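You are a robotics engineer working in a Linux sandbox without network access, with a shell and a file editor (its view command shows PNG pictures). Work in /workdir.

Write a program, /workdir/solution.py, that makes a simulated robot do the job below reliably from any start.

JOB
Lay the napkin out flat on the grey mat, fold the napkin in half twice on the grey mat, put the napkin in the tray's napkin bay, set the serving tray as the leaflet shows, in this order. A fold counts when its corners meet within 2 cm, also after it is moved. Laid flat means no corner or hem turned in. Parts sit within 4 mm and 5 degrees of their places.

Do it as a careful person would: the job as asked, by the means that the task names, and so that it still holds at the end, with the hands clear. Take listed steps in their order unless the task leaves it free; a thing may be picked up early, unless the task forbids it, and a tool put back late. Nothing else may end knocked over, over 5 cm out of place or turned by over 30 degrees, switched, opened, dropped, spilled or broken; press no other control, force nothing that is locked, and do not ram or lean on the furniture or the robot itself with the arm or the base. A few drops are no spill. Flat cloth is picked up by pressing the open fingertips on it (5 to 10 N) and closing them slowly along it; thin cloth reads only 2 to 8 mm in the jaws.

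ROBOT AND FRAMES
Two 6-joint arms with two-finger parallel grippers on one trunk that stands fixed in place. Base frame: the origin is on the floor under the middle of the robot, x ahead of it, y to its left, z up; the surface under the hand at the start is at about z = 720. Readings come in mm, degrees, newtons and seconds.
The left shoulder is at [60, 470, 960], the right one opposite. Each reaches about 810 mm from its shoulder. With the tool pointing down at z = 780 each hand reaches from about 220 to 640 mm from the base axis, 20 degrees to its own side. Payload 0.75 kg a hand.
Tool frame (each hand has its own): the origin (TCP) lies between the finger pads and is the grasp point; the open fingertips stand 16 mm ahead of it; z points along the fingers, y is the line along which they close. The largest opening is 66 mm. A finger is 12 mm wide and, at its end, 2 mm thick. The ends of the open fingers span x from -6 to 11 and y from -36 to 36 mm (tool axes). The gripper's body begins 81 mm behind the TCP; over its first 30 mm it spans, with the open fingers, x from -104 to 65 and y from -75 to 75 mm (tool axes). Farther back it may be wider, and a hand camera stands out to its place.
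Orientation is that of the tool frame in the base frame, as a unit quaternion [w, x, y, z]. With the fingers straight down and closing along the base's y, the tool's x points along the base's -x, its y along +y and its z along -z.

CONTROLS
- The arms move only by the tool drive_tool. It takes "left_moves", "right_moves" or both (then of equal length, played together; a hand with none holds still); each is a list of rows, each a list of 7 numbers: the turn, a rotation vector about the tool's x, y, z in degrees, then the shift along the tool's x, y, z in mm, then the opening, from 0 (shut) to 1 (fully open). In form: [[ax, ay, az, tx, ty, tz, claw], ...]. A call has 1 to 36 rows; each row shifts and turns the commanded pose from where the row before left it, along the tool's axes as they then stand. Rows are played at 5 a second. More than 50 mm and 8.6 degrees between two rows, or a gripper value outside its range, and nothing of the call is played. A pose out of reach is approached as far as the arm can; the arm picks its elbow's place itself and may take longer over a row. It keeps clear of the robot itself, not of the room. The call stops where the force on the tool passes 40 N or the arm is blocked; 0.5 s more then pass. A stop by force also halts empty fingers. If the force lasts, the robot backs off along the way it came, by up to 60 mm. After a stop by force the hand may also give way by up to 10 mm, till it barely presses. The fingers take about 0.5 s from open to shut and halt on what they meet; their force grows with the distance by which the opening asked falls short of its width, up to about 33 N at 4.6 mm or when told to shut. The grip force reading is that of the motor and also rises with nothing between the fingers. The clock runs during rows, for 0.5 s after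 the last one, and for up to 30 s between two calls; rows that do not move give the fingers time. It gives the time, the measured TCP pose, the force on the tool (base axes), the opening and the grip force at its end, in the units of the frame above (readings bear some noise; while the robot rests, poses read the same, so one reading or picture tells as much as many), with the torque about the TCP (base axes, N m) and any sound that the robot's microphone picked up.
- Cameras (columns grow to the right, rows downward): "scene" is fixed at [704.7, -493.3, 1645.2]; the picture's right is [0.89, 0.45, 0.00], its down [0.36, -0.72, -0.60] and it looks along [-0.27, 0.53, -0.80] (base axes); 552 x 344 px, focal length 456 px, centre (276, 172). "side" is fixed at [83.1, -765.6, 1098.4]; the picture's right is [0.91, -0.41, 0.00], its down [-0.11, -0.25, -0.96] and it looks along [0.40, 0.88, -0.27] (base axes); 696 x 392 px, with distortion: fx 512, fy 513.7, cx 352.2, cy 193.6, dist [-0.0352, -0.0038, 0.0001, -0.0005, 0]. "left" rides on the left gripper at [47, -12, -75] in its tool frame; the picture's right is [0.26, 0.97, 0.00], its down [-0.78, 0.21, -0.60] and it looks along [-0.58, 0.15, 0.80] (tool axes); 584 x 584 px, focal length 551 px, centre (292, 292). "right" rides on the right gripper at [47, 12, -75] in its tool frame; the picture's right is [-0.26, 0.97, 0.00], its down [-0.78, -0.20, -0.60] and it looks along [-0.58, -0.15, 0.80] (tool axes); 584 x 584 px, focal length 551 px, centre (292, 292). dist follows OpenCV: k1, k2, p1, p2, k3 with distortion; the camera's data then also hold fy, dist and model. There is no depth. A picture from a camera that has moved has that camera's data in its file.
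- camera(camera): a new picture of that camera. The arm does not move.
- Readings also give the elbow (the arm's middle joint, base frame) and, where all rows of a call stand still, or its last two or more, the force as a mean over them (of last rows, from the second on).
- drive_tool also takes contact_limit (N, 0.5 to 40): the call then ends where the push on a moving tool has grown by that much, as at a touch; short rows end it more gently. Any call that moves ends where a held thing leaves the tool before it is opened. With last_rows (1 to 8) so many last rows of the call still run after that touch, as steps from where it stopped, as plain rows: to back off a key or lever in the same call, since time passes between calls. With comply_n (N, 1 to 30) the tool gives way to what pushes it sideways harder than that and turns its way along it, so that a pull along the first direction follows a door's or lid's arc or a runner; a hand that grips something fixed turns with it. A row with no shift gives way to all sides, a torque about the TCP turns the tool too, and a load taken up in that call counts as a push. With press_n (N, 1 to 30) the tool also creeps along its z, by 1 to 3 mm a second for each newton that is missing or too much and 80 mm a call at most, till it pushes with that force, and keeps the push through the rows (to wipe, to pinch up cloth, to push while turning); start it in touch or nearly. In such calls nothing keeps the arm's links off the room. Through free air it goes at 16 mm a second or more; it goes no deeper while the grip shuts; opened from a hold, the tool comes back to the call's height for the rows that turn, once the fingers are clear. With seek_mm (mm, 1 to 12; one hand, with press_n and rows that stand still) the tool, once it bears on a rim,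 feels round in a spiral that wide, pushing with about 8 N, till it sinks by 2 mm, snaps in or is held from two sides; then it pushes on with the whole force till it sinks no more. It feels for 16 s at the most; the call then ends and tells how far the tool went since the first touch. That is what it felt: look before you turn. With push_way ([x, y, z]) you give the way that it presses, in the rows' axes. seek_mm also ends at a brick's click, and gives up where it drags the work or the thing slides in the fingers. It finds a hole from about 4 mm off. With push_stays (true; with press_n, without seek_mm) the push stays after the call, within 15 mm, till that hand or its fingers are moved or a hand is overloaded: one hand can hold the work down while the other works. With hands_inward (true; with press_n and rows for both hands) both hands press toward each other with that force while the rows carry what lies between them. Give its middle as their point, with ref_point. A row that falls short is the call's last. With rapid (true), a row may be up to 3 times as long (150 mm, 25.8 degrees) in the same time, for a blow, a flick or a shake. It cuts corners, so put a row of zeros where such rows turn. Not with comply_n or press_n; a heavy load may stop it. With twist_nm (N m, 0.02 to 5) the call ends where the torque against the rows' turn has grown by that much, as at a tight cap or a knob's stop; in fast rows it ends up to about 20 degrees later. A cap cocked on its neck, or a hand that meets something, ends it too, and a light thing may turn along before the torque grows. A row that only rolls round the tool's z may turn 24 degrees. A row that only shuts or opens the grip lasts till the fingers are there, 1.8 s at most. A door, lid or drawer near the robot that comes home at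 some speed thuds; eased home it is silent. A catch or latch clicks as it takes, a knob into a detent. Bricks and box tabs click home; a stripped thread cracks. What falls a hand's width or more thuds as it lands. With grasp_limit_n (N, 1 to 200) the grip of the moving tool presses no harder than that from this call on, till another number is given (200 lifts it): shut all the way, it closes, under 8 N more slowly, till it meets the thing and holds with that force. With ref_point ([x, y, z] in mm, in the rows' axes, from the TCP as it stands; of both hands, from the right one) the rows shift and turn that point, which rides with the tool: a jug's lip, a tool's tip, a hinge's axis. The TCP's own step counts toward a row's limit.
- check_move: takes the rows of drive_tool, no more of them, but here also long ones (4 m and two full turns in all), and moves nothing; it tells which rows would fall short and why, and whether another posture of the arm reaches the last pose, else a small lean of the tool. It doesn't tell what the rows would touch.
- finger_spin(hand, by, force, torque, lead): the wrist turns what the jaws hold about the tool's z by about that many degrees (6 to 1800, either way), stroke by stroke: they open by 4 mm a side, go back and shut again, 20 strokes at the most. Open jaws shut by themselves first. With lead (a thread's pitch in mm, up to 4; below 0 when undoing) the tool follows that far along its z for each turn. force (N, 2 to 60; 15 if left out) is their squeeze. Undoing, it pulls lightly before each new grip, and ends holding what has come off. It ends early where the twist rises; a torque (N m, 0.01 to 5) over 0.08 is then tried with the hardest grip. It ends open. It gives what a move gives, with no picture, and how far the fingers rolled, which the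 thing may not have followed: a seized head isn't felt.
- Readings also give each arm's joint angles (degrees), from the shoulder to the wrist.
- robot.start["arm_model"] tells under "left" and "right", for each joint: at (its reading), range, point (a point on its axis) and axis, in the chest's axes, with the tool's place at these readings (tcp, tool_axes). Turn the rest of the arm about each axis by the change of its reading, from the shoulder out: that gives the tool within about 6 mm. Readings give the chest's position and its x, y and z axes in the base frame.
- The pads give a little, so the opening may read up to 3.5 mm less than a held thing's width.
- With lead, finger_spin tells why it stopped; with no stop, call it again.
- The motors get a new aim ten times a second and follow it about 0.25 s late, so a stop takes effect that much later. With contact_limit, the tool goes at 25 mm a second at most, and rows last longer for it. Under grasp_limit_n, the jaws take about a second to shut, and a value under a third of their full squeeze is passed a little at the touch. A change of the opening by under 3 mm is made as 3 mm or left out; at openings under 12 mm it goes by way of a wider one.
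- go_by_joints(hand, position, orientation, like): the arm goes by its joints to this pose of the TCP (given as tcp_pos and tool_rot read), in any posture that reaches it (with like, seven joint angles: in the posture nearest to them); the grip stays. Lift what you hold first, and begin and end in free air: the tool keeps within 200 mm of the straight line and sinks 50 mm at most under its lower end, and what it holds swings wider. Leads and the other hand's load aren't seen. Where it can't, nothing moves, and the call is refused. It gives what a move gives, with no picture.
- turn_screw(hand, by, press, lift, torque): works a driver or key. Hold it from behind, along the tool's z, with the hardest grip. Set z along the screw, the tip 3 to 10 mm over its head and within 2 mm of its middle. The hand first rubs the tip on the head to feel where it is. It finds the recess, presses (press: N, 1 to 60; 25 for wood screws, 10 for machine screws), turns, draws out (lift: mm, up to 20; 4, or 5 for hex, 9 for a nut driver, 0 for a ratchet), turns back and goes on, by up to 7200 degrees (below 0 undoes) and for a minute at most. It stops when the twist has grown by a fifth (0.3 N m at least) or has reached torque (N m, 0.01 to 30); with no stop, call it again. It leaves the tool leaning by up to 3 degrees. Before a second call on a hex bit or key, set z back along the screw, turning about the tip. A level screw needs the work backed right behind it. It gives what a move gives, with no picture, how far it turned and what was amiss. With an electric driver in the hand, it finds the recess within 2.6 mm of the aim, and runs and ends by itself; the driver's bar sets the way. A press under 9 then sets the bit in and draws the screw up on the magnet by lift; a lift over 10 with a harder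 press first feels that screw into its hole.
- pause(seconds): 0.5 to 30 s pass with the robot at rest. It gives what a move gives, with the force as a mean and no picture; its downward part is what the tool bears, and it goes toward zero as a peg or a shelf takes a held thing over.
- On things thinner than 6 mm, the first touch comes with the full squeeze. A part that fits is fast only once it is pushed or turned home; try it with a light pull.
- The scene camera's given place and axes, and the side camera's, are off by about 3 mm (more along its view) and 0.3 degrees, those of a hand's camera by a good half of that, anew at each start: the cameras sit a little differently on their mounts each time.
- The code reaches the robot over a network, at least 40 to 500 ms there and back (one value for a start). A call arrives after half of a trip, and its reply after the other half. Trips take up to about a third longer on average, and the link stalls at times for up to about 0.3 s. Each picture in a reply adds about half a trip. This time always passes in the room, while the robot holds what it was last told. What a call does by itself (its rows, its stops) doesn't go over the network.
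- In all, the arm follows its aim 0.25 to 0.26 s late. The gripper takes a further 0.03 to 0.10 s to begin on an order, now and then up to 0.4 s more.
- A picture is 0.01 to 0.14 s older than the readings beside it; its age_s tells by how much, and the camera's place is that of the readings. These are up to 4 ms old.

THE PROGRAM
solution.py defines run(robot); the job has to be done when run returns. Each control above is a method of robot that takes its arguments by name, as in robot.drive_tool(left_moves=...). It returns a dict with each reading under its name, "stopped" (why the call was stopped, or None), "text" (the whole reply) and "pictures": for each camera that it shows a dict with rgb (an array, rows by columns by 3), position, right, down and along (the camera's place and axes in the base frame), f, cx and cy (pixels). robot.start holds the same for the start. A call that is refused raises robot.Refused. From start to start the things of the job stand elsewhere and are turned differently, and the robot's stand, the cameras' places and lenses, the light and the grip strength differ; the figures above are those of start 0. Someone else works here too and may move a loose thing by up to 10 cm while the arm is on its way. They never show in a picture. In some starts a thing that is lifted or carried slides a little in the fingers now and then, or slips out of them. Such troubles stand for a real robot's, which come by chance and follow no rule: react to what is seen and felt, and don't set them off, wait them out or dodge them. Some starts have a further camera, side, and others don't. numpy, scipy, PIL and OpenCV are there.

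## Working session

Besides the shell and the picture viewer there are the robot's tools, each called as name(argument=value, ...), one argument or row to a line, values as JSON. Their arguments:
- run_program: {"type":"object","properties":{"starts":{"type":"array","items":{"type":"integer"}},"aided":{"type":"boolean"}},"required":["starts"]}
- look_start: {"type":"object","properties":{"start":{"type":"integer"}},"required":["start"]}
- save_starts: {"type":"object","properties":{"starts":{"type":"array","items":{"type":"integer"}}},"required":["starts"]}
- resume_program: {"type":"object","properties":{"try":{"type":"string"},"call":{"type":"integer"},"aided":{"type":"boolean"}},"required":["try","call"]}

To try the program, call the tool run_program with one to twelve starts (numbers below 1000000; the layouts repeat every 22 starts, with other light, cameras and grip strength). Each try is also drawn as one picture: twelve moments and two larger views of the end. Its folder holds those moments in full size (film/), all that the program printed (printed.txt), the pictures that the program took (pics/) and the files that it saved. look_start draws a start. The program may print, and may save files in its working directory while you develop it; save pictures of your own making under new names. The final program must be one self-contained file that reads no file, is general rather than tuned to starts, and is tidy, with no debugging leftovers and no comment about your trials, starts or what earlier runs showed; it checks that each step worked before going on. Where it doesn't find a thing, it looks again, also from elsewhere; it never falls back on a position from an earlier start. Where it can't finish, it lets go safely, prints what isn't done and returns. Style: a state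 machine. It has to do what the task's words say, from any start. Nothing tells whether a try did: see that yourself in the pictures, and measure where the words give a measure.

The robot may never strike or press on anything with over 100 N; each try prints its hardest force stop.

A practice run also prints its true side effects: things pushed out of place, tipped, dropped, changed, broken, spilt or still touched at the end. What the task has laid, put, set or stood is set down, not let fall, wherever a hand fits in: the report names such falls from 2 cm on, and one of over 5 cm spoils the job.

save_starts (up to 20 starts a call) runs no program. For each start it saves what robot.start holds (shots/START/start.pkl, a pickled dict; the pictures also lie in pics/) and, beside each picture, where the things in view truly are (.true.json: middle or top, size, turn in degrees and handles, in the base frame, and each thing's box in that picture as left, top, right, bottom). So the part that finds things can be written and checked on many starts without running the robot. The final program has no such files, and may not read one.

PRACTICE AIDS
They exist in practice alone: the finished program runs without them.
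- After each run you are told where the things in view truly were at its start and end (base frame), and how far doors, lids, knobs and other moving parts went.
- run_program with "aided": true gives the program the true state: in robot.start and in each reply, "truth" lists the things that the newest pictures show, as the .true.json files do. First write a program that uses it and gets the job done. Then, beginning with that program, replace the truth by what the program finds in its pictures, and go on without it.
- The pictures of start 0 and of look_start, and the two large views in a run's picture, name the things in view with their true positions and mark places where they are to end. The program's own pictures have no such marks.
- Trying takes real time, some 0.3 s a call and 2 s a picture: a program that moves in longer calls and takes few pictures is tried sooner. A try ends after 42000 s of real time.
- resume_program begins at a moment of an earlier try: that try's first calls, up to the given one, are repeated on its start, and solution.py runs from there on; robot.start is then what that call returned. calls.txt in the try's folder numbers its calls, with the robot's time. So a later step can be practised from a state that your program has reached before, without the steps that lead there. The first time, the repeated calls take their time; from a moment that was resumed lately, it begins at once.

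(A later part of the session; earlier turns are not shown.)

```bash
cd /workdir && cat src/b_calib.py src/c_cloth_sight.py src/z_dev.py dev/lib1.py dev/lib2.py; cat mk.sh go.sh
```

```text
# ------------------------------------------------------------- calibration

def features(view):
    sift = cv2.SIFT_create(nfeatures=1200, contrastThreshold=0.012, enable_precise_upscale=True)
    points, words = sift.detectAndCompute(cv2.cvtColor(view.rgb, cv2.COLOR_RGB2GRAY), view.free())
    if len(points) < 12:
        return np.zeros((0, 3)), np.zeros((0, 128))
    return view.own_rays([p.pt for p in points]), np.sqrt(words / words.sum(1, keepdims=True))


def common_rays(a, b, seen_a, seen_b):
    """Rays of two views to the same spots, in each camera's own axes; None if there are few."""
    if min(len(seen_a[0]), len(seen_b[0])) < 12:
        return None
    likeness = seen_a[1] @ seen_b[1].T
    best = np.argsort(-likeness, 1)[:, :2]
    index = np.arange(len(likeness))
    gaps = np.sqrt(np.maximum(2 - 2 * likeness[index[:, None], best], 0))
    rays_a, rays_b = seen_a[0], seen_b[0][best[:, 0]]
    across = unit(np.cross(rays_a @ a.axes.T, rays_b @ b.axes.T))
    good = ((gaps[:, 0] < 0.78 * gaps[:, 1]) & (likeness.argmax(0)[best[:, 0]] == index)
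            & (np.abs(across @ (a.eye - b.eye)) < 60))
    rays_a, rays_b = rays_a[good], rays_b[good]
    if len(rays_a) < 12:
        return None
    _, kept = cv2.findEssentialMat(rays_a[:, :2] / rays_a[:, 2:], rays_b[:, :2] / rays_b[:, 2:], np.eye(3),
                                   cv2.RANSAC, 0.999, 1.2 / a.focal[0])
    if kept is None or kept.sum() < 12:
        return None
    kept = np.flatnonzero(kept)
    kept = kept[np.linspace(0, len(kept) - 1, min(len(kept), 60)).astype(int)]
    return rays_a[kept], rays_b[kept]


def calibrate(arms, views):
    """Fit the joint offsets and camera mounts so that rays to the same spots meet.

    Returns the median miss in pixels and, for each arm, the number of rays it was fitted to.
    """
    seen = [features(view) for view in views]
    pairs = [(i, j, common_rays(views[i], views[j], seen[i], seen[j])) for i in range(len(views)) for j in range(i)]
    pairs = [(i, j, *rays) for i, j, rays in pairs if rays]
    if not pairs:
        return np.inf, [0, 0]
    first, second = (np.concatenate([[pair[k]] * len(pair[2]) for pair in pairs]) for k in (0, 1))
    rays_a, rays_b = (np.concatenate([pair[k] for pair in pairs]) for k in (2, 3))
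    spread = np.tile([0.4, 0.4, 0.4, 3, 3, 3, 0.2, 0.2, 0.2, 1.5, 1.5, 2.5], len(arms))

    def misses(x):
        x = dict(zip(arms, x.reshape(-1, 2, 6)))
        eyes, axes = map(np.array, zip(*[view.located(*x[view.arm]) for view in views]))
        a, b = np.einsum("nij,nj->ni", axes[first], rays_a), np.einsum("nij,nj->ni", axes[second], rays_b)
        base = unit(eyes[first] - eyes[second])
        across = np.cross(base, a)
        return views[0].focal[0] * (across * b).sum(1) / np.hypot(norm(across), norm(np.cross(base, b)))

    x = np.zeros(len(spread))
    for scale in (8.0, 2.0, 0.6, 0.6):
        weights = 1 / np.sqrt(1 + (misses(x) / scale) ** 2) if x.any() else 1.0
        x = least_squares(lambda v: np.concatenate([misses(v) * weights / scale, 2 * v / spread]), x,
                          loss="soft_l1", max_nfev=12).x
    for arm, (offsets, mount) in zip(arms, x.reshape(-1, 2, 6)):
        arm.offsets, arm.mount = offsets, mount
    for view in views:
        view.locate()
    good = np.abs(misses(x)) < 1
    owner = np.array([arms.index(view.arm) for view in views])
    return np.median(np.abs(misses(x))), [int((good & ((owner[first] == k) | (owner[second] == k))).sum())
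                                          for k in range(len(arms))]


# ------------------------------------------------------- seeing the napkin

def disc(size):
    size = max(int(size), 1) | 1
    return cv2.getStructuringElement(cv2.MORPH_ELLIPSE, (size, size))


def balanced(view):
    """The picture, smoothed a little and rid of its colour cast."""
    rgb = cv2.GaussianBlur(view.rgb.astype(np.float32), (0, 0), 0.9)
    pixels = rgb[view.free() > 0][::7]
    pixels = pixels[(pixels.max(1) < 245) & (pixels.min(1) > 45) & (pixels.min(1) > 0.72 * pixels.max(1))]
    cast = np.median(pixels / pixels.mean(1, keepdims=True), 0) if len(pixels) > 500 else 1.0
    return rgb / np.float32(cast)


def redness(rgb):
    r, g, b = np.moveaxis(rgb, -1, 0)
    return (r - g - 1.2 * np.abs(g - b)) / (r + g + b + 40)


def checks(red):
    """The red checks of the napkin and the pink ones that adjoin them."""
    pink = cv2.morphologyEx((red > 0.028).astype(np.uint8), cv2.MORPH_OPEN, disc(3))
    strong = cv2.morphologyEx((red > 0.085).astype(np.uint8), cv2.MORPH_OPEN, disc(3))
    _, labels = cv2.connectedComponents(pink)
    return np.isin(labels, np.unique(labels[(strong > 0) & (pink > 0)])).astype(np.uint8)


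def outline_in(view, distance):
    """Where a picture shows the napkin (1), something else (0) or nothing that can be told (-1)."""
    per_mm = view.focal[0] / distance
    mask = cv2.morphologyEx(checks(redness(balanced(view))), cv2.MORPH_CLOSE, disc(24 * per_mm))
    mask = cv2.dilate(mask, disc(6 * per_mm)).astype(np.int8)
    mask[view.free() == 0] = -1
    return mask


def sample(image, pixels, outside):
    u = np.round(pixels).astype(int)
    inside = (u >= 0).all(-1) & (u < image.shape[1::-1]).all(-1)
    return np.where(inside, image[np.where(inside, u[..., 1], 0), np.where(inside, u[..., 0], 0)], outside)


class Hanging:
    """The lower end of the hanging napkin, carved out by its outlines in several views."""

    def __init__(self, views, grip):
        self.views = views
        self.masks = [outline_in(view, norm(view.eye[:2] - grip[:2])) for view in views]
        span = np.arange(-170, 171, 4.0)
        grid = np.stack(np.meshgrid(grip[0] + span, grip[1] + span, np.arange(max(grip[2] - 600, TABLE + 40), grip[2] - 80, 4.0),
                                    indexing="ij"), -1)
        votes = np.array([sample(mask, view.project(grid), -1) for view, mask in zip(views, self.masks)])
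        labels, count = ndimage.label((votes != 0).all(0) & ((votes > 0).sum(0) >= 2), np.ones((3, 3, 3)))
        if not count:
            raise Trouble("the napkin is not seen hanging from the hand")
        sizes = np.bincount(labels.ravel())[1:]
        self.tip = self.lowest(grid[np.isin(labels, 1 + np.flatnonzero(sizes > 0.05 * sizes.max()))])
        # Seen edge-on, the very tip is too thin to show, so one view may miss it.
        self.tip = self.lowest(grid[(norm(grid - self.tip) < 38) & ((votes > 0).sum(0) >= 2)])
        self.sure = all(sample(mask, view.project(self.tip - 12 * UP), -1) >= 0 for view, mask in zip(views, self.masks))

    @staticmethod
    def lowest(points):
        points = points[points[:, 2] < points[:, 2].min() + 3]
        return points[np.argmin(norm(points - np.median(points, 0)))] + UP

    def section(self, height):
        """The middle of the napkin that far above its tip, and the way from there to one of its hems."""
        middle = self.tip
        for level in np.linspace(0, height, int(height / 6) + 1)[1:]:
            middle = at(middle, self.tip[2] + level)
            acrosses, middles, halves = [], [], []
            steps = np.arange(-level * 1.5 - 15, level * 1.5 + 15)
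            for view, mask in zip(self.views, self.masks):
                across = unit(np.cross(UP, middle - view.eye))
                runs, count = ndimage.label(sample(mask, view.project(middle + steps[:, None] * across), -1) > 0)
                if count:
                    run = steps[runs == runs[runs > 0][np.argmin(np.abs(steps[runs > 0]))]]
                    acrosses.append(across[:2])
                    middles.append(run.mean())
                    halves.append(max(np.ptp(run) / 2 - 3, 0))
            if len(acrosses) < 2:
                raise Trouble("the napkin's tip is not seen clearly")
            middle = middle + at(np.linalg.lstsq(acrosses, middles, rcond=None)[0], 0)
        ways = np.array([heading(a) for a in range(0, 180, 3)])
        shares = np.abs(ways[:, :2] @ np.transpose(acrosses))
        lengths = np.minimum(shares @ halves / (shares ** 2).sum(1), 1.1 * height)
        best = np.argmin(norm(shares * lengths[:, None] - halves))
        return middle, ways[best] * lengths[best]


# ==== development only ====
import pickle, time
np.set_printoptions(suppress=True, precision=1, linewidth=200)
class _D: n = 0; truth = {}; t0 = time.time(); log = []; now = 0; last = None; tag = ''
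def _key(r): return '/workdir/cmd/' + '_'.join(str(v) for v in [*r['left_tcp_pos'], *r['right_tcp_pos'], r['left_grip_width']]) + '.pkl'
class _Spy:
    def __init__(s, robot):
        s._r = robot; s.start = robot.start; s.Refused = robot.Refused; _D.last = robot.start; _D.t0 = time.time(); _D.calls = 0
        for t in robot.start.get('truth', []): _D.truth[t['name']] = t
    def __getattr__(s, name):
        f = getattr(s._r, name)
        def call(**kw):
            r = f(**kw); _D.calls += 1
            for t in r.get('truth') or []: _D.truth[t['name']] = t
            if 'time' in r: _D.now = r['time']; _D.last = r
            open('text.txt','a').write(f'--- {_D.calls} {name} {[(k,len(v) if isinstance(v,list) else v) for k,v in kw.items()]}\n'+r.get('text','')+'\n')
            if 'left_tcp_pos' in r and hasattr(_D, 'body') and '/runs/' in os.getcwd():
                pickle.dump([None if r.get('stopped') else (a.command, a.opening, a.lag) for a in _D.body.arms], open(_key(r), 'wb'))
            for k in r:
                if 'out of reach' in k: print('   SHORT', _D.calls, k[:10], r[k], flush=True)
            if r.get('stopped'): print('   STOP', name, r['stopped'], flush=True)
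            if name == 'camera':
                p = dict(r['pictures'][kw['camera']])
                p.update(cam=kw['camera'], tag=_D.tag, truth=r.get('truth'), calls=_D.calls, cal={a.name: (a.offsets, a.mount) for a in _D.body.arms},
                         read={k: v for k, v in _D.last.items() if k not in ('pictures', 'text', 'truth', 'arm_model')})
                pickle.dump(p, open(f'p{_D.n:03d}.pkl', 'wb')); _D.n += 1
            return r
        return call
def dev_body(robot):
    _D.body = Body(_Spy(robot)) if 'arm_model' in robot.start else None
    if _D.body is None:
        robot.start['arm_model'] = pickle.load(open('/workdir/shots/0/start.pkl', 'rb'))['arm_model']
        _D.body = Body(_Spy(robot))
    return _D.body
def show(arm, tag=''):
    p = arm.place; lean, yaw, side = arm.stance(*arm.pose); yaw += arm.azimuth(p)
    print(f'[{_D.calls}] t={_D.now} real={time.time() - _D.t0:.0f}', tag, arm.name, p, f'lean {lean:.1f} side {side:.1f} yaw {yaw:.1f} w {arm.width}', 'F', arm.force, flush=True)
def nap(tag=''):
    t = _D.truth.get('napkin')
    if t: print(f'[{_D.calls}] t={_D.now} real={time.time() - _D.t0:.0f}', tag, 'NAP', np.array(t['own_corners']).astype(int).tolist(), 'open', t['lies_open'], 'top', t['top_z'],
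                {k: v for k, v in t.items() if k not in ('own_corners', 'lies_open', 'top_z', 'name', 'centre', 'corners')}, flush=True)
def pic(b, cam, tag=''):
    _D.tag = tag; v = b.view(cam); _D.tag = ''; return v
def corners(): return np.array(_D.truth['napkin']['own_corners'])
CAL = {0: ([0.49, -0.24, 0.06, 0.15, -0.57, -0.59, -0.03, -0.08, -0.04, -0.34, 0.55, -3.87], [0.43, -0.07, -0.17, -2.81, 2.13, 2.0, 0.18, 0.01, 0.01, -0.1, 1.25, 0.32]),
       3: ([-0.14, -0.22, 0.55, 0.44, -0.07, -0.29, 0.11, -0.24, -0.07, -0.92, -1.06, -0.46], [-0.04, 0.12, -0.04, 0.07, 0.72, -4.19, 0.18, 0.02, 0.02, -0.54, -0.83, 2.7]),
       10: ([-0.21, 0.22, -0.36, 0.44, 0.45, -1.82, -0.11, -0.05, -0.02, -1.07, 0.14, -0.43], [-0.94, -0.19, 0.43, 2.69, -0.52, -1.23, -0.19, 0.07, 0.06, -1.13, -0.41, -3.04])}
import os
def start_no(): return int(os.getcwd().split('start')[-1].split('_')[0])
def load_cal(b):
    f = f'/workdir/cal/{start_no()}.pkl'
    c = pickle.load(open(f, 'rb')) if os.path.exists(f) else CAL[start_no()]
    for a, v in zip(b.arms, c):
        a.offsets, a.mount = np.array(v[:6]), np.array(v[6:])
        if _D.last[a.name + '_grip_force'] > 5: a.opening = 0
    if os.path.exists(_key(b.robot.start)):
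        for a, c in zip(b.arms, pickle.load(open(_key(b.robot.start), 'rb'))):
            if c: a.command, a.opening, a.lag = c
    else: print('no command log')
def sync(b, arms):
    lags = {a: [] for a in arms}; q0 = {a: a.solve(*a.command, a.joints) for a in arms}
    for k in (1, 0):
        q = {a: q0[a] + k * np.array([2, -3, -3, 3, 3, 3]) for a in arms}
        b.drive({a: [(*a.chain(q0[a] + (q[a] - q0[a]) * t if k else q0[a] + (1 - t) * np.array([2, -3, -3, 3, 3, 3]))[:2], a.opening) for t in (0.33, 0.67, 1)] for a in arms})
        for a in arms: lags[a].append(a.solve(*a.read_pose, a.joints) - q[a])
    for a in arms:
        print('sync', a.name, np.array(lags[a]).round(2).tolist()); a.command = a.chain(q0[a] + np.mean(lags[a], 0))[:2]
def save_cal(b):
    os.makedirs('/workdir/cal', exist_ok=True)
    pickle.dump([np.r_[a.offsets, a.mount] for a in b.arms], open(f'/workdir/cal/{start_no()}.pkl', 'wb'))
def variant():
    n=0
    while True:
        try: os.mkdir(f'/workdir/var/{n}'); print('VARIANT',n); return n
        except FileExistsError: n+=1
def pinch(b,arm,p,yaw,opening=50,force=6,lean=0,rows=6,level=TABLE,tag=''):
    tip,R=arm.standing(at(p,level),yaw)
    b.go(arm,(tip+UP*50,R,opening)); 
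    if tag: pic(b,arm,tag+' above')
    b.go(arm,(tip+UP*10,R,opening),speed=100); b.settle(arm,tip+UP*8,R,tries=1)
    way=[float(v) for v in R.T@-UP]
    b.grip(arm,opening,4,press_n=force,push_way=way)
    b.grip(arm,0,rows,press_n=force,push_way=way); show(arm,'pinched')
def unpinch(b,arm,opening=44,force=4,rows=5):
    way=[float(v) for v in arm.pose[1].T@-UP]
    b.grip(arm,0,3,press_n=force,push_way=way)
    b.grip(arm,opening,rows,press_n=force,push_way=way)
def survey(b,tag,c=(480,250)):
    L=b.left; c=at(c,720)
    for back in (60,100,140,180,220):
        s=L.sighting(c+UP*520-heading(L.azimuth(c))*back,c-heading(L.azimuth(c))*40,L.azimuth(c))
        if s: break
    b.go(L,(L.place+UP*70,None,None),s,speed=230); v=pic(b,L,tag); nap(tag); return v
def look_hang(b,arm,grip,z,tag,dist=340):
    target=at(grip,z); base=bearing(target-arm.shoulder)
    stops=[(a,arm.sighting(target-heading(base+a)*dist,target)) for a in range(-80,81,5)]
    stops=[(a,s) for a,s in stops if s and (90 if z>1000 else 240)<s[0][0]<560]
    a0,a1=stops[0][0],stops[-1][0]; mid=np.clip(0,a0+40,a1-40) if a1-a0>80 else (a0+a1)/2
    V=[]
    for a in (mid-40,mid,mid+40):
        k=min(stops,key=lambda s:abs(s[0]-a)); b.go(arm,k[1],speed=240); V.append(pic(b,arm,f'{tag} {k[0]}'))
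    return Hanging(V,grip)
def take_from_below(b,R,h):
    m,_=h.section(15); m=h.tip+np.clip(m-h.tip,-8,15)*[0.7,0.7,1]; Rr=R.aim(m,155)[1]; z=Rr[:,2]; p=m-z*8
    b.go(R,(p-z*70-UP*10,Rr,66)); b.go(R,(p-z*10,Rr,66),speed=120); b.settle(R,p,tries=1); pic(b,R,'below'); b.grip(R,0,2); show(R,'A')
def take_hem(b,L,h,height=60):
    m,e=h.section(height); print('section',m,e)
    best=None
    for s in (1,-1):
        for off in range(-40,41,10):
            for lean in (80,70,60):
                way=bearing(-s*e)+off; Rr=turn(0,0,way)@turn(0,-lean,0)@FINGERS_DOWN; p=m+s*e+heading(way)*5
                if L.reaches(p,Rr) and L.reaches(p-Rr[:,2]*80,Rr):
                    cost=abs(off)+0.5*(80-lean)+0.6*max(0,abs(wrap(way-L.azimuth(p)))-30)
                    if best is None or cost<best[0]: best=(cost,p,Rr,off,lean,way)
    _,p,Rr,*r=best; print('hem',p,r); z=Rr[:,2]
    b.go(L,(p-z*80,Rr,66)); pic(b,L,'hem near'); b.go(L,(p-z*10,Rr,66),speed=120); b.settle(L,p,tries=1); pic(b,L,'hem at'); b.grip(L,0,2); show(L,'P')
def pair(b,pr,pl,leanL=0,leanR=60,rollR=0):
    pr=np.array(pr,float); pl=np.array(pl,float)
    return b.left.aim(pl,leanL,bearing(pr-pl)), b.right.aim(pr,leanR,b.right.azimuth(pr)+rollR)
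def overhead(b,c,tag,h=450,back=90):
    L=b.left; c=at(c,720)
    s=next(filter(None,(L.sighting(c+UP*z-heading(L.azimuth(c))*k,c+heading(L.azimuth(c))*40,L.azimuth(c)) for z in range(h,200,-20) for k in range(back,260,30))))
    b.go(L,s,speed=230); v=pic(b,L,tag); nap(tag); return v
def inward(c,k):
    return unit(unit(at(c[(k+1)%4]-c[k],0))+unit(at(c[(k+3)%4]-c[k],0)))
def near_yaw(arm,p,yaw,want=None):
    want=arm.azimuth(p) if want is None else want
    return want+wrap(yaw-want,180)
def slide(b,arm,p,q,yaw,yaw2=None,opening=60,force=4,level=TABLE,step=20):
    """press at p, slide to q"""
    yaw2=yaw if yaw2 is None else yaw2
    tip,R=arm.standing(at(p,level),yaw)
    b.go(arm,(tip+UP*50,R,opening)); b.go(arm,(tip+UP*8,R,opening),speed=100)
    way=[float(v) for v in R.T@-UP]
    b.grip(arm,opening,4,press_n=force,push_way=way); show(arm,'pressed')
    z=arm.place[2]; q,R2=arm.standing(at(q,level),yaw2)
    b.go(arm,(at(q,z),R2,opening),speed=step*5,press_n=force,push_way=way); show(arm,'slid')
    b.go(arm,(arm.place+UP*70,None,66))
def carry(b,arm,q,yaw,h=60,end=12,speed=110,bow=0,tag=None):
    """carry what is pinched so that the fingertips come over q"""
    p,R=arm.pose; p=p+R[:,2]*TIP; q=at(q,TABLE); side=np.cross(UP,unit(q-at(p,TABLE))); S=[]
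    for t,z in ((0.08,0.55*h),(0.25,h),(0.5,h),(0.8,h),(0.95,0.6*h+0.4*end),(1,end)):
        s=at(p+(q-p)*t+side*bow*np.sin(np.pi*t),TABLE+z); S.append((*arm.standing(s,yaw,0),None))
    if tag:
        b.go(arm,*S[:3],speed=speed); pic(b,'scene',tag+' mid'); nap('mid'); b.go(arm,*S[3:],speed=speed); pic(b,'scene',tag+' end')
    else: b.go(arm,*S,speed=speed)
    nap('carried'); show(arm)
def let_go(b,arm,opening=50):
    b.grip(arm,opening,3); b.go(arm,(arm.place+UP*80,None,66),speed=150)
def sweep(b,q,yaw,yaw2,h,pivot=None,end=12,speed=110,tag=None):
    L=b.left; p,R=L.pose; p=at(p+R[:,2]*TIP,TABLE); q=at(q,TABLE); S=[]
    for s,z in ((0.06,0.4*h),(0.2,0.8*h),(0.4,h),(0.6,h),(0.8,0.8*h),(0.95,0.35*h+0.6*end),(1,end)):
        if pivot is None: x=p+(q-p)*s+UP*z
        else:
            o=at(pivot,TABLE); r=norm(p-o)+(norm(q-o)-norm(p-o))*s; w=bearing(p-o)+wrap(bearing(q-o)-bearing(p-o))*s
            x=o+heading(w)*np.sqrt(r*r-z*z)+UP*z
        S.append((*L.standing(x,yaw+(yaw2-yaw)*min(1,s*1.2),0),None))
    b.go(L,*S,speed=speed)
    if tag: pic(b,'scene',tag); nap(tag); show(L)
def hems(c,a,t,o):
    e=unit(at(c[o]-c[a],0)); f=np.cross(UP,e); f*=np.sign(f@(c[t]-c[a])); return e,f
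def pinch2(b,p,yaw,opening):
    L=b.left
    for k in range(2):
        c=corners(); pinch(b,L,p,yaw,opening=opening,force=8+2*k,rows=8+4*k)
        if L.width>0.5: return True
        pic(b,'scene'); print('missed',corners()-c); b.go(L,(L.place+UP*30,None,None)); p=p+(corners()-c)[np.argmin(norm(c-p))]
    return False
def posed(L,spot,yaw,pitch_axis=None,pitch=0):
    """fingertips on spot; closing across yaw; pitched about an axis; leaning out as the reach demands"""
    out=np.cross(heading(L.azimuth(spot)),UP)
    for extra in sorted(range(-30,45,2),key=abs):
        R=turn(out*extra)@(turn(pitch_axis*pitch) if pitch else np.eye(3))@turn(0,0,yaw)@FINGERS_DOWN
        p=spot-R[:,2]*TIP
        if L.reaches(p,R,1.5): return p,R
    raise Trouble(f'no pose {spot} {yaw} {pitch}')
def arc(b,q,yaw,yaw2,h,pivot=None,end=12,speed=110,axis=None,pitch=0):
    L=b.left; p,R=L.pose; p=at(p+R[:,2]*TIP,TABLE); q=at(q,TABLE); S=[]
    for s,z in ((0.06,0.4*h),(0.2,0.8*h),(0.4,h),(0.6,h),(0.8,0.8*h),(0.95,0.35*h+0.6*end),(1,end)):
        if pivot is None: x=p+(q-p)*s+UP*z
        else:
            o=at(pivot,TABLE); r=norm(p-o)+(norm(q-o)-norm(p-o))*s; w=bearing(p-o)+wrap(bearing(q-o)-bearing(p-o))*s
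            x=o+heading(w)*np.sqrt(r*r-z*z)+UP*z
        S.append((*posed(L,x,yaw+(yaw2-yaw)*min(1,s*1.2),axis,pitch*min(1,s*1.2)),None))
    b.go(L,*S,speed=speed)
    return S[-1]
def flip(b,a,t,o,ot,ke,kf,ie,jf,qe,qf,h,pitch=0,second=False,opening=36,end=12,want=None):
    """corner a to corner t; closing along ke*e+kf*f; pinch at ie,jf; set at qe,qf"""
    L=b.left; c=corners(); e,f=hems(c,a,ot if second else t,o)
    if second: f=np.cross(UP,e); f*=np.sign(f@(c[t]-c[a]))
    E=unit(at(c[ot]-c[t],0)); F=np.cross(UP,E); F*=-np.sign(F@(c[t]-c[a]))
    p=c[a]+e*ie+f*jf; k=ke*e+kf*f; K=ke*E+kf*F
    rot=wrap(bearing(K)-bearing(k),180)
    yaw=near_yaw(L,p,bearing(k)+90,(L.azimuth(p)+(0 if want is None else want))-rot/2)
    if not pinch2(b,p,yaw,opening): raise Trouble('missed')
    q=c[t]+E*qe+F*qf
    s=arc(b,q,yaw,yaw+rot,h,c[o] if second else None,end=end,axis=np.cross(-UP,F),pitch=pitch)
    pic(b,'scene','set'); c=corners(); tip=L.place+L.pose[1][:,2]*TIP; M=np.array([E,F,UP])
    print('held: tips',M@(tip-c[t]),'corner',M@(c[a]-c[t]),'w',L.width)
    return M
def result(b,tag,M,pairs,c0=(470,480),h=500):
    overhead(b,c0,tag,h=h,back=40); c=corners()
    print('RESULT',tag,[(M@(c[a]-at(c[t],721))).round().tolist() for a,t in pairs],flush=True)
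def peek(b,tag,M,a,o):
    pic(b,'scene',tag); L=b.left; tip=L.place+L.pose[1][:,2]*TIP
    print(f'  [{_D.calls}]',tag,'tips',(M@(tip-o)).round(),'corner',(M@(corners()[a]-o)).round(),'w',L.width,flush=True)
def hook(b,a,t,o,ot,second,h,qf=45,pitch=0,slack=0,jf=20,ie=9,opening=36):
    L=b.left; c=corners(); e=unit(at(c[o]-c[a],0)); f=np.cross(UP,e); f*=np.sign(f@(c[t]-c[a]))
    E=unit(at(c[ot]-c[t],0)); F=np.cross(UP,E); F*=-np.sign(F@(c[t]-c[a]))
    p=c[a]+e*ie+f*jf; rot=wrap(bearing(F)-bearing(f),180); yaw=near_yaw(L,p,bearing(e),L.azimuth(p)-rot/2)
    if not pinch2(b,p,yaw,opening): raise Trouble('missed')
    p=at(L.place+L.pose[1][:,2]*TIP,TABLE); q=at(c[t]+E*ie+F*qf,TABLE); S=[]; axis=np.cross(-UP,F)
    for s,z in ((0.06,0.4*h),(0.2,0.8*h),(0.4,h),(0.6,h),(0.8,0.8*h),(0.95,0.35*h+8),(1,12)):
        x=p+(q-p)*s+UP*z
        if second:
            k=at(c[o],TABLE); r=norm(p-k)+(norm(q-k)-norm(p-k))*s-slack*np.sin(np.pi*s)**0.5; w=bearing(p-k)+wrap(bearing(q-k)-bearing(p-k))*s
            x=k+heading(w)*np.sqrt(r*r-z*z)+UP*z
        S.append((*posed(L,x,yaw+rot*min(1,s*1.2),axis,pitch*min(1,s*1.2)),None))
    b.go(L,*S,speed=110); pic(b,'scene','set'); c=corners()
    E=unit(at(c[ot]-c[t],0)); F=np.cross(UP,E)*np.sign(np.cross(UP,E)@F)
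    return np.array([E,F,UP]),at(c[t],721),yaw+rot
def pinch(b,arm,p,yaw,opening=50,force=8,lean=0,rows=8,level=TABLE,tag='',R=None):
    if R is None: tip,R=arm.standing(at(p,level),yaw)
    else: tip=at(p,level)-R[:,2]*TIP
    b.go(arm,(tip+UP*50,R,opening)); b.go(arm,(tip+UP*10,R,opening),speed=100); b.settle(arm,tip+UP*8,R,tries=1)
    way=[float(v) for v in R.T@-UP]; P=dict(press_n=force,push_way=way)
    b.grip(arm,opening,4,**P); T=[]
    for k in range(3):
        y=arm.pose[1][:,1]; tilt=np.degrees(np.arcsin(y[2])); T.append(round(tilt,2))
        if abs(tilt)<0.25: break
        fix=turn(unit(np.cross(UP,y))*tilt*1.5)
        b.drive({arm:[(arm.command[0],fix@arm.command[1],opening)]*3},**P)
    y=arm.pose[1][:,1]; T.append(round(np.degrees(np.arcsin(y[2])),2)); c=corners()
    b.grip(arm,0,rows,**P); y=arm.pose[1][:,1]; print('tilts',[float(t) for t in T],round(np.degrees(np.arcsin(y[2])),2),'w',arm.width,'off',(arm.place+arm.pose[1][:,2]*TIP-at(p,level)).round())
def watcher(b,target=(450,520,740)):
    R=b.right; s=next(filter(None,(R.sighting(np.array([x,y,z]),np.array(target,float)) for y in range(160,-100,-20) for x,z in ((380,1040),(300,1040)))))
    b.go(R,s)
def corner_over(b,a,t,o,ot,h,qe=18,qf=18,pitch=35,slack=None,watch=False,depth=26,opening=36):
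    L=b.left; c=corners(); e=unit(at(c[o]-c[a],0)); f=np.cross(UP,e); f*=np.sign(f@(c[t]-c[a]))
    E=unit(at(c[ot]-c[t],0)); F=np.cross(UP,E); F*=-np.sign(F@(c[t]-c[a]))
    p=c[a]+unit(e+f)*depth; rot=wrap(bearing(E-F)-bearing(e-f),180) if slack is None else wrap(bearing(E+F)-bearing(-e-f)); yaw=near_yaw(L,p,bearing(e+f),L.azimuth(p)-rot/2)
    if slack is None: rot=wrap(bearing(E+F)-bearing(-e-f))
    if not pinch2(b,p,yaw,opening): raise Trouble('missed')
    p=at(L.place+L.pose[1][:,2]*TIP,TABLE); q=at(c[t]+E*qe+F*qf,TABLE); S=[]; axis=np.cross(-UP,F if slack is None else unit(E+F))
    for s,z in ((0.06,0.4*h),(0.2,0.8*h),(0.4,h),(0.6,h),(0.8,0.8*h),(0.95,0.35*h+8),(1,14)):
        x=p+(q-p)*s+UP*z
        if slack is not None:
            k=at(c[o],TABLE); r=norm(p-k)+(norm(q-k)-norm(p-k))*s-slack*np.sin(np.pi*s)**0.5; w=bearing(p-k)+wrap(bearing(q-k)-bearing(p-k))*s
            x=k+heading(w)*np.sqrt(r*r-z*z)+UP*z
        S.append((*posed(L,x,yaw+rot*min(1,s*1.2),axis,pitch*min(1,s*1.2)),None))
    if watch:
        for part in (S[:2],S[2:3],S[3:4],S[4:5],S[5:]): b.go(L,*part,speed=110); pic(b,b.right,'w!')
    else: b.go(L,*S,speed=110)
    M=np.array([E,F,UP]); peek(b,'held',M,a,at(c[t],721)); return M
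def tool(z,y):
    z=unit(z); y=unit(y-z*(y@z)); return np.array([np.cross(y,z),y,z]).T
def right_at(b,p,d,roll=0,lean=75):
    """R pointing along d as far as reach allows; roll 0: closing level, camera below"""
    R=b.right; az=R.azimuth(p); best=None
    for dl in sorted(range(-30,21,3),key=abs):
        for share in (1,0.8,0.6,0.4,0.2,0):
            w=az+wrap(d-az)*share; A=turn(0,0,w)@turn(0,-(lean+dl),0)@FINGERS_DOWN@turn(0,0,roll)
            cost=abs(dl)+abs(wrap(d-w))
            if R.reaches(p,A) and (best is None or cost<best[0]): best=(cost,A)
    if best is None: raise Trouble(f'R cannot reach {p}')
    return np.array(p,float),best[1]
def r_edge(b,x,radius): return np.array([x,b.right.shoulder[1]+np.sqrt(radius**2-(x-b.right.shoulder[0])**2),0])
def tips(arm): p,R=arm.pose; return p+R[:,2]*TIP
def press_at(b,arm,p,R,opening,force=8,within=2.5):
    spot=at(p,TABLE); tip=spot-R[:,2]*TIP; way=[float(v) for v in R.T@-UP]; P=dict(press_n=force,push_way=way)
    b.go(arm,(tip+UP*50,R,opening),(tip+UP*12,R,opening),speed=150); miss=heading(arm.azimuth(spot))*2.5; twist=np.zeros(3); log=[]
    for k in range(4):
        b.settle(arm,tip+UP*7-miss,turn(twist)@R,tries=2,within=1.0); before=tips(arm)-spot
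        b.grip(arm,opening,4,**P); off=at(tips(arm)-spot,0); y=arm.pose[1][:,1]; tilt=np.degrees(np.arcsin(y[2]))
        log.append((before.round(1).tolist(),off[:2].round(1).tolist(),round(float(tilt),2)))
        if k==3 or abs(off@y)<within and norm(off)<5 and abs(tilt)<0.4: break
        miss=off-at(before,0); twist=twist+unit(np.cross(UP,y))*tilt
        b.shift(arm,UP*14,rows=2)
    print('press',log); return P
def pinch3(b,arm,p,R,opening=36,force=8,within=2.5):
    P=press_at(b,arm,p,R,opening,force,within); b.grip(arm,0,8,**P); print('  w',arm.width,'off',(tips(arm)-at(p,TABLE)).round(1))
def flat_corners():
    c=corners().astype(float)
    for k in range(4):
        if c[k,2]>730: c[k]=c[(k+1)%4]+c[(k+3)%4]-c[(k+2)%4]
    return c
def pinch4(b,arm,p,R,opening=36,force=8,rows=8):
    spot=at(p,TABLE); tip=spot-R[:,2]*TIP; way=[float(v) for v in R.T@-UP]; P=dict(press_n=force,push_way=way)
    b.go(arm,(tip+UP*50,R,opening),(tip+UP*12,R,opening),speed=150); b.settle(arm,tip+UP*7,R,tries=2,within=1.0); o0=tips(arm)-spot
    b.grip(arm,opening,4,**P); o1=tips(arm)-spot; t1=np.degrees(np.arcsin(arm.pose[1][2,1]))
    b.grip(arm,0,rows,**P); print('pinch',o0,o1,round(t1,2),tips(arm)-spot,round(np.degrees(np.arcsin(arm.pose[1][2,1])),2),'w',arm.width,flush=True)
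def pinch5(b,arm,p,R,opening,f=9):
    s=b.pinch(arm,at(p,721),R,opening,f); print('pinch5 touch',s-at(p,720),'end',arm.tips-at(p,720),'tilt',round(np.degrees(np.arcsin(arm.pose[1][2,1])),2),'w',arm.width,'F',arm.force,flush=True)
def to_right(b,H,p,low=765,below=20):
    L,R=b.arms; A=turn(0,0,-90)@turn(0,-35,0)@FINGERS_DOWN; g=H-UP*22; gp,gR=right_at(b,g,90,lean=72); z=gR[:,2]
    A0=L.pose[1]; o=A0[:,2]*TIP; B=turn(0,0,-90)@turn(0,-15,0)@FINGERS_DOWN
    way=[(at(p,745)-o,A0,None),(at(H+[0,170,0],low)-o,B,None),(at(H,low)-o,B,None)]
    b.go_both(way+[(H-A[:,2]*TIP,A,None)],[(g-z*150,gR,66),(g-z*130,gR,66),(g-z*110,gR,66),(g-z*90,gR,66)],speed=110)
    b.settle(L,H-A[:,2]*TIP,tries=1); g=tips(L)-UP*below; pic(b,'scene','a'); pic(b,R,'near!')
    b.go(R,(g-z*8,gR,66),speed=100); b.settle(R,g-z*3,tries=1); b.grip(R,0,2); show(R,'taken')
    b.grip(L,40,2); b.go(L,(L.place+UP*60+[0,40,0],None,66))
def to_right(b,H,p,low=756,below=17,lean=50):
    L,R=b.arms; A=turn(0,0,-90)@turn(0,-30,0)@FINGERS_DOWN; g=H-UP*below; gp,gR=right_at(b,g,90,lean=lean); z=gR[:,2]; print('R stance',R.stance(gp,gR))
    A0=L.pose[1]; o=A0[:,2]*TIP; B=turn(0,0,-90)@turn(0,-15,0)@FINGERS_DOWN; back=-unit(at(z,0))
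    way=[(at(p,740)-o,A0,None),(at((H+p)/2,low)-o,B,None)]
    b.go_both(way+[(H-A[:,2]*TIP,A,None)],[(g+back*130+UP*100,gR,50),(g+back*100+UP*50,gR,50),(g+back*60+UP*20,gR,50)],speed=110)
    b.settle(L,H-A[:,2]*TIP,tries=1); g=tips(L)-UP*below; pic(b,'scene','a'); pic(b,R,'near!')
    b.go(R,(g+back*25+UP*4,gR,50),(g+back*8+UP*4,gR,50),speed=100); b.settle(R,g-z*5,tries=2); pic(b,R,'at!'); b.grip(R,0,2); show(R,'taken')
    b.grip(L,40,2); b.go(L,(L.place+UP*60+[0,40,0],None,66))
def slide2(b,arm,p,q,yaw,yaw2=None,opening=66,f=7,step=20):
    yaw2=yaw if yaw2 is None else yaw2; p=at(p,721); q=at(q,721)
    s=b.touch(arm,p,arm.standing(p,yaw)[1],opening,within=6); n=int(max(norm(q-p)/step,abs(yaw2-yaw)/4))+2
    A0=arm.standing(p,yaw)[1]; A1=arm.standing(q,yaw2)[1]; t0,t1=[np.degrees(np.arcsin(A[2,0])) for A in (A0,A1)]; P=[]
    for t in ease(np.linspace(0,1,n+1)[1:]):
        P.append((s+(q-p)*t,turn(turn_vector(A1@A0.T)*t)@A0,opening))
    b.bear(arm,P,f); show(arm,'slid'); b.go(arm,(arm.place+UP*50,None,None))
cd /workdir; F=""; for n in "$@"; do F="$F dev/$n.py"; done; cat src/[a-y]_*.py src/z_dev.py $F > solution.py; python3 -m py_compile solution.py
cd /workdir; export DRY=1; sh mk.sh lib1 lib2 $1; rm -rf var; mkdir var
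for i in $(seq 1 ${4:-1}); do python3 tools/dry.py $2 $3 2>&1 | grep -i -e 'dry:' -e error -e Trouble -e 'solution.py", line' | cut -c1-200 | head -8; done; rm -rf var; mkdir var
```

```bash
cd /workdir && for f in e13 e16 e17 e18 e28 e29 e30 e37 e40 c1; do echo "#### $f"; cat dev/$f.py; done
```

```text
#### e13
def run(robot):
    b=dev_body(robot); L,R=b.arms; load_cal(b)
    pic(b,'scene'); nap(); t=_D.truth['napkin']
    p=np.array([*t['centre'][:2],772.])
    Rr=L.aim(p-UP*10,5)[1]; z=Rr[:,2]
    b.go_both([(p-z*90,Rr,66)],[R.aim((260,-300,1050),50,None,66)])
    b.go(L,(p,Rr,66),speed=120); b.grip(L,0,2); show(L,'heap')
    H=np.array([320,130,1400.])
    b.go(L,L.aim(p+UP*220,40),L.aim(H,80),speed=200); 
    h=look_hang(b,R,L.place,H[2]-300,'A'); nap(); print('tip',h.tip,h.sure,h.section(15))
    if h.tip[2]<1070:
        b.go(L,L.aim(H+UP*min(170,1090-h.tip[2]),90)); h=look_hang(b,R,L.place,1110,'A2'); nap(); print('tip',h.tip,h.sure,h.section(15))
    take_from_below(b,R,h); nap()
    if R.width<0.5: return
    n=L.place[2]-R.place[2]; G=np.array([340,40,1410.])
    b.go_both([L.aim(R.place+[0,n*0.65,n*0.4],60),L.aim(G+[0,n*0.6,-n*0.55],50)],[R.aim(R.place+[0,-20,40],110),R.aim(G,90)],speed=200)
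    b.grip(L,66,1); b.go(L,L.aim(L.place+[-30,100,-60],50)); b.wait(1)
    h=look_hang(b,L,R.place,G[2]-490,'P',290); nap(); print('tip',h.tip,h.sure,h.section(15))
    take_hem(b,L,h); nap()
    chord=norm(L.place-R.place); print('chord',chord)
    b.go_both([L.aim((400,420,1020),40,-90),L.aim((560,545,1060),0,-90)],[R.aim((360,80,1250),70),R.aim((500,75,1060),60)],speed=170); b.wait(0.5)
    pic(b,'scene','stretch'); nap(); show(L); show(R)
#### e16
def run(robot):
    b=dev_body(robot); L,R=b.arms; load_cal(b)
    n=300; S=[]
    for az,h in ((72,n+15),(68.5,n-35),(61,n-160),(57,45)):
        v=heading(az); S.append(pair(b,at(R.shoulder+v*765,max(720+h,900)),at(R.shoulder+v*(765+(456 if h>100 else 420)),720+h),leanR=70))
    print([s[0][0] for s in S],[s[1][0] for s in S])
    b.go_both([S[0][0]],[S[0][1]],speed=150); b.wait(0.5); nap('hang')
    b.go_both([s[0] for s in S[1:]],[s[1] for s in S[1:]],speed=130); nap('laid'); show(L); show(R)
    b.grip(L,66,2); b.go(L,L.aim(L.place+[0,30,120],0,None)); 
    overhead(b,(430,450),'double'); pic(b,'scene')
#### e17
def run(robot):
    b=dev_body(robot); L,R=b.arms; load_cal(b); v=variant()
    pic(b,'scene'); c=corners(); d=inward(c,2); e1=unit(at(c[1]-c[2],0)); e3=unit(at(c[3]-c[2],0))
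    p,yaw=[(c[2]+d*42,bearing(d)-90),(c[2]+d*30,bearing(d)),(c[2]+e3*32+e1*12,bearing(e3)-90)][v]
    pinch(b,L,p,yaw,opening=40); pic(b,L,'pinched'); nap('pinched'); rel=yaw-bearing(e1)
    b.go(L,L.aim(L.place+UP*80+e1*20,0,yaw),speed=120); pic(b,L,'lifted'); nap('lifted'); show(L)
    if corners()[2][2]<750: return
    a=np.array([620,55,1120.]); e=np.array([258,155,800.]); u=unit(at(a-e,0)); w=np.array([-u[1],u[0],0]); span=348-(p-c[2])@e1*0.7
    def both(pr,zl=None,leanL=0,rollR=0):
        return L.aim(at(pr+w*span,zl or pr[2]),leanL,bearing(-w)+rel),R.aim(pr,70,R.azimuth(pr)+rollR)
    s0=both(a+UP*10,leanL=0)
    b.go_both([L.aim((520,450,1080),0,-100+rel),s0[0]],[R.aim((500,120,1100),70),s0[1]],speed=170); b.wait(1.5)
    nap('curtain'); pic(b,'scene','curtain'); show(L); show(R)
    S=[both(a-u*30-UP*8),both(a-u*200-UP*170,rollR=(0,-25,25)[v]),both(e,765,rollR=(0,-50,50)[v])]
    b.go_both([s[0] for s in S],[s[1] for s in S],speed=150); nap('laid'); show(L); show(R); pic(b,'scene','laid')
    b.drive({a:[(*a.command,w) for w in (33,66)] for a in b.arms})
    b.go_both([L.aim(L.place+UP*130,0,None)],[R.aim(R.place+[0,-60,100],70)])
    b.go(R,R.aim((260,-250,1050),50))
    overhead(b,(470,290),'flat',h=520); pic(b,'scene')
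#### e18
def run(robot):
    b=dev_body(robot); L,R=b.arms; load_cal(b); pic(b,'scene'); nap()
    a=np.array([620,55,1120.]); e=np.array([268,165,790.]); u=unit(at(a-e,0)); w=np.array([-u[1],u[0],0]); span=340
    def both(pr,zl=None,leanR=70,rollR=0):
        return L.aim(at(pr+w*span,zl or pr[2]),0,bearing(-w)),R.aim(pr,leanR,R.azimuth(pr)+rollR)
    S=[both(a-u*30-UP*8),both(a-u*200-UP*170,None,55,25),both(e,760,35,50)]
    b.go_both([s[0] for s in S],[s[1] for s in S],speed=150); show(L); show(R); pic(b,'scene','laid'); nap('laid')
    b.drive({a:[(*a.command,w) for w in (33,66)] for a in b.arms})
    b.go_both([L.aim(L.place+UP*130,0,None)],[R.aim(R.place+[0,-30,130],45)])
    b.go(R,R.aim((260,-250,1050),50))
    overhead(b,(470,290),'flat',h=520); c=corners()
    p=c[3]*0.6+c[2]*0.4+unit(c[0]-c[3])*35
    if not L.standing(at(p,720),-100): p=np.array([520,430,0])
    slide(b,L,p,np.array([490,735,0]),-100,-90); overhead(b,(470,550),'slid',h=520); pic(b,'scene')
#### e28
def run(robot):
    b=dev_body(robot); L,R=b.arms; load_cal(b); v=variant(); pic(b,'scene'); c=flat_corners()
    m=(c[0]+c[1])/2; m2=(c[2]+c[3])/2; d=unit(at(m2-m,0)); yaw=bearing(-d)
    if v==2:
        pinch3(b,L,m2-d*14,turn(0,0,bearing(d))@FINGERS_DOWN); b.grip(L,14,2); b.go(L,(L.place+UP*70,None,None))
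    pinch3(b,L,m+d*14,turn(0,0,yaw)@turn(0,-15,0)@FINGERS_DOWN); pic(b,'scene'); c=corners(); print('sides',norm(c[:2,:2]-tips(L)[:2]))
    s=next(s for s in range(0,400,2) if norm((m-d*s-R.shoulder)[:2])<750)
    H=at(m-d*s,846); A=turn(0,0,yaw)@turn(0,-35,0)@FINGERS_DOWN; g=H-UP*22; gp,gR=right_at(b,g,90,lean=72); z=gR[:,2]; print('H',H)
    A0=L.pose[1]; o=A0[:,2]*TIP
    way=[(at(m,760)-o,A0,None),(at(H,762)-o,A0,None)] if v!=1 else [(at(m,800)-o,A0,None),(at(m-d*40,846)-o,A0,None)]
    b.go_both(way+[(H-A[:,2]*TIP,A,None)],[(g-z*150,gR,66),(g-z*120,gR,66),(g-z*90,gR,66)],speed=110)
    b.settle(L,H-A[:,2]*TIP,tries=1); g=tips(L)-UP*20
    b.go(R,(g-z*8,gR,66),speed=100); b.settle(R,g-z*3,tries=1); pic(b,R,'at!'); b.grip(R,0,2); show(R,'taken')
    b.grip(L,40,2); b.go(L,(L.place+UP*60+[0,40,0],None,66)); overhead(b,(450,470),'tent',h=480); c=corners(); print('hem',norm(c[3]-c[2]),'sides',norm(c[:2]-R.place))
    pic(b,'scene','s')
#### e29
def run(robot):
    b=dev_body(robot); L,R=b.arms; load_cal(b); v=variant(); pic(b,'scene'); c=corners()
    m=(c[2]+c[3])/2; e=unit(at(c[3]-c[2],0)); d=np.cross(UP,e); d*=np.sign(d[1]); m=m+d*22
    pinch3(b,L,m-d*16,turn(0,0,bearing(d))@FINGERS_DOWN); pic(b,'scene'); c=corners(); print('sides',norm(c[2:,:2]-tips(L)[:2]))
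    span=372-16-14-6
    def both(x,rad,zr,zl,roll,pitch):
        pr=at(r_edge(b,x,rad),zr); dz=zr+25-zl; pl=at(pr+[0,np.sqrt(span**2-dz**2),0],zl)
        return (*posed(L,pl,90,np.array([0,-1.,0]),pitch),None),(*right_at(b,pr,90,roll,72),None)
    S=[both(490,750,850,850,0,0),both(530,760,925,945,0,0)]; b.go_both([s[0] for s in S],[s[1] for s in S],speed=130); b.wait(1); pic(b,'scene','hang'); nap('hang'); print(L.joints,R.joints)
    k=(0,1)[v]
    S=[both(505,760,890,905,-10*k,5*k),both(425,750,845,815,-45*k,25*k),both(340,735,805,738,-70*k,35*k)]
    b.go_both([s[0] for s in S],[s[1] for s in S],speed=130); pic(b,'scene','laid'); nap('laid'); show(L); show(R); print(L.joints,R.joints)
    b.grip(R,30,2); b.go(R,(R.place-R.pose[1][:,2]*70+UP*30,R.pose[1],None),R.aim((300,-50,950),60),speed=150); pic(b,'scene','dropped'); nap('dropped')
    b.go(L,(L.place+[60,170,3],L.pose[1],None),speed=100); b.grip(L,24,2); b.go(L,(L.place+[-25,0,20],None,None),(L.place+[-25,0,90],None,66),speed=120)
    overhead(b,(450,560),'strip',h=520,back=30)
#### e30
def run(robot):
    b=dev_body(robot); L,R=b.arms; load_cal(b)
    S=[(*posed(L,np.array(p,float),yaw),None) for p,yaw in (((400,620,736),80),((470,700,734),60),((560,700,733),40),((630,660,733),20))]
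    b.go(L,*S,speed=100); pic(b,'scene','dragged'); b.grip(L,24,2); b.go(L,(L.place+[0,10,25],None,None),(L.place+[0,10,90],None,66),speed=120)
    overhead(b,(490,520),'strip',h=520,back=30); c=corners(); M=c.mean(0); u=unit(at(c[2]+c[3]-c[0]-c[1],0)); w=np.cross(UP,u)
    p=M-u*140+w*90
    slide(b,L,p,p+[-40,90,0],near_yaw(L,p,bearing(u)))
    overhead(b,(470,560),'slid',h=520,back=30)
#### e37
def run(robot):
    b=dev_body(robot); L,R=b.arms; load_cal(b); v=variant(); pic(b,'scene'); c=corners().astype(float)
    u=np.array([1.,0,0]); w=np.cross(UP,u); p=at(L.tips,721); yaw=90
    def st(s,z,pt): return (*posed(L,at(p-u*s,720+z),yaw,-w,pt),None)
    W=[[[(0,100,0),(-30,215,0),(-90,215,0)],[(-50,170,10),(40,150,20)],[(150,125,25)],[(230,70,25),(290,14,10)]],
       [[(0,100,0),(-50,170,0),(-90,180,0)],[(-50,150,20),(40,130,30)],[(150,100,35)],[(230,60,30),(290,14,10)]]][v]
    for tag,way in zip('abcd',W):
        b.go(L,*[st(*k) for k in way],speed=80); pic(b,R,tag+'!')
    b.grip(L,24,2); b.go(L,(L.place+UP*20-u*15,None,None),(L.place+UP*90-u*15,None,66),speed=120); pic(b,R,'e!')
    overhead(b,(400,560),'end',h=400,back=30)
#### e40
def run(robot):
    b=dev_body(robot); L,R=b.arms; load_cal(b); v=variant(); yaw=90; A=turn(0,0,yaw)@FINGERS_DOWN
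    if L.width>10:
        s=L.tips; b.bear(L,[(s+UP*1,A,L.width),(s+UP*3,A,L.width-3),(s+UP*3,A,8),(s+UP*3,A,0),(s+UP*3,A,0)],-6); show(L,'eased')
    pic(b,'scene'); nap()
    u=np.array([1.,0,0]); w=np.cross(UP,u); p=at(L.tips,721)
    def st(s,z,pt): return (*posed(L,at(p-u*s,720+z),yaw,-w,pt),None)
    W=[[(0,100,0),(-30,215,0),(-90,215,0)],[(-50,170,10),(40,145,20)],[(150,120,25)],[(230,70,25),(290,14,10)]]
    for tag,way in zip('abcd',W):
        b.go(L,*[st(*k) for k in way],speed=90); pic(b,R,tag+'!')
    b.grip(L,24,2); b.go(L,(L.place+UP*20-u*15,None,None),(L.place+UP*90-u*15,None,66),speed=120); pic(b,R,'e!')
    overhead(b,(400,560),'end',h=400,back=30)
#### c1
def run(robot):
    b=dev_body(robot); L,R=b.arms
    print([ (a.chain(a.joints)[0]-a.place, a.solve(*a.pose)-a.joints) for a in b.arms])
    V=[]; log=[]
    plan=[(((300,330,1080),-10,-30),((230,-280,1050),-5,10)),
          (((250,170,1060),0,10),((330,-330,1020),-15,60)),
          (((430,330,980),-15,-95),((260,-170,940),5,-20)),
          (((330,110,940),15,-40),((470,-330,960),0,110)),
          (((300,400,1000),0,-30),((300,-40,1030),5,20)),
          (((300,400,1000),0,-30),((380,-60,930),25,70)),
          (((400,30,960),20,0),((300,-400,1000),0,30)),
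          (((480,120,1000),10,-130),((380,-330,900),15,40)),
          ]
    last=(None,None)
    for l,r in plan:
        b.go_both([l],[r],speed=240); 
        for a,s,o in zip(b.arms,(l,r),last):
            log.append((a.name,a.solve(*a.command),a.joints))
            if s!=o: V.append(pic(b,a))
        last=(l,r)
    t=time.time();print(calibrate(b.arms,V),time.time()-t)
    for a in b.arms: print(a.offsets.round(2).tolist(),a.mount.round(2).tolist())
    pickle.dump(log,open('log.pkl','wb'))
    pic(b,'scene')
```

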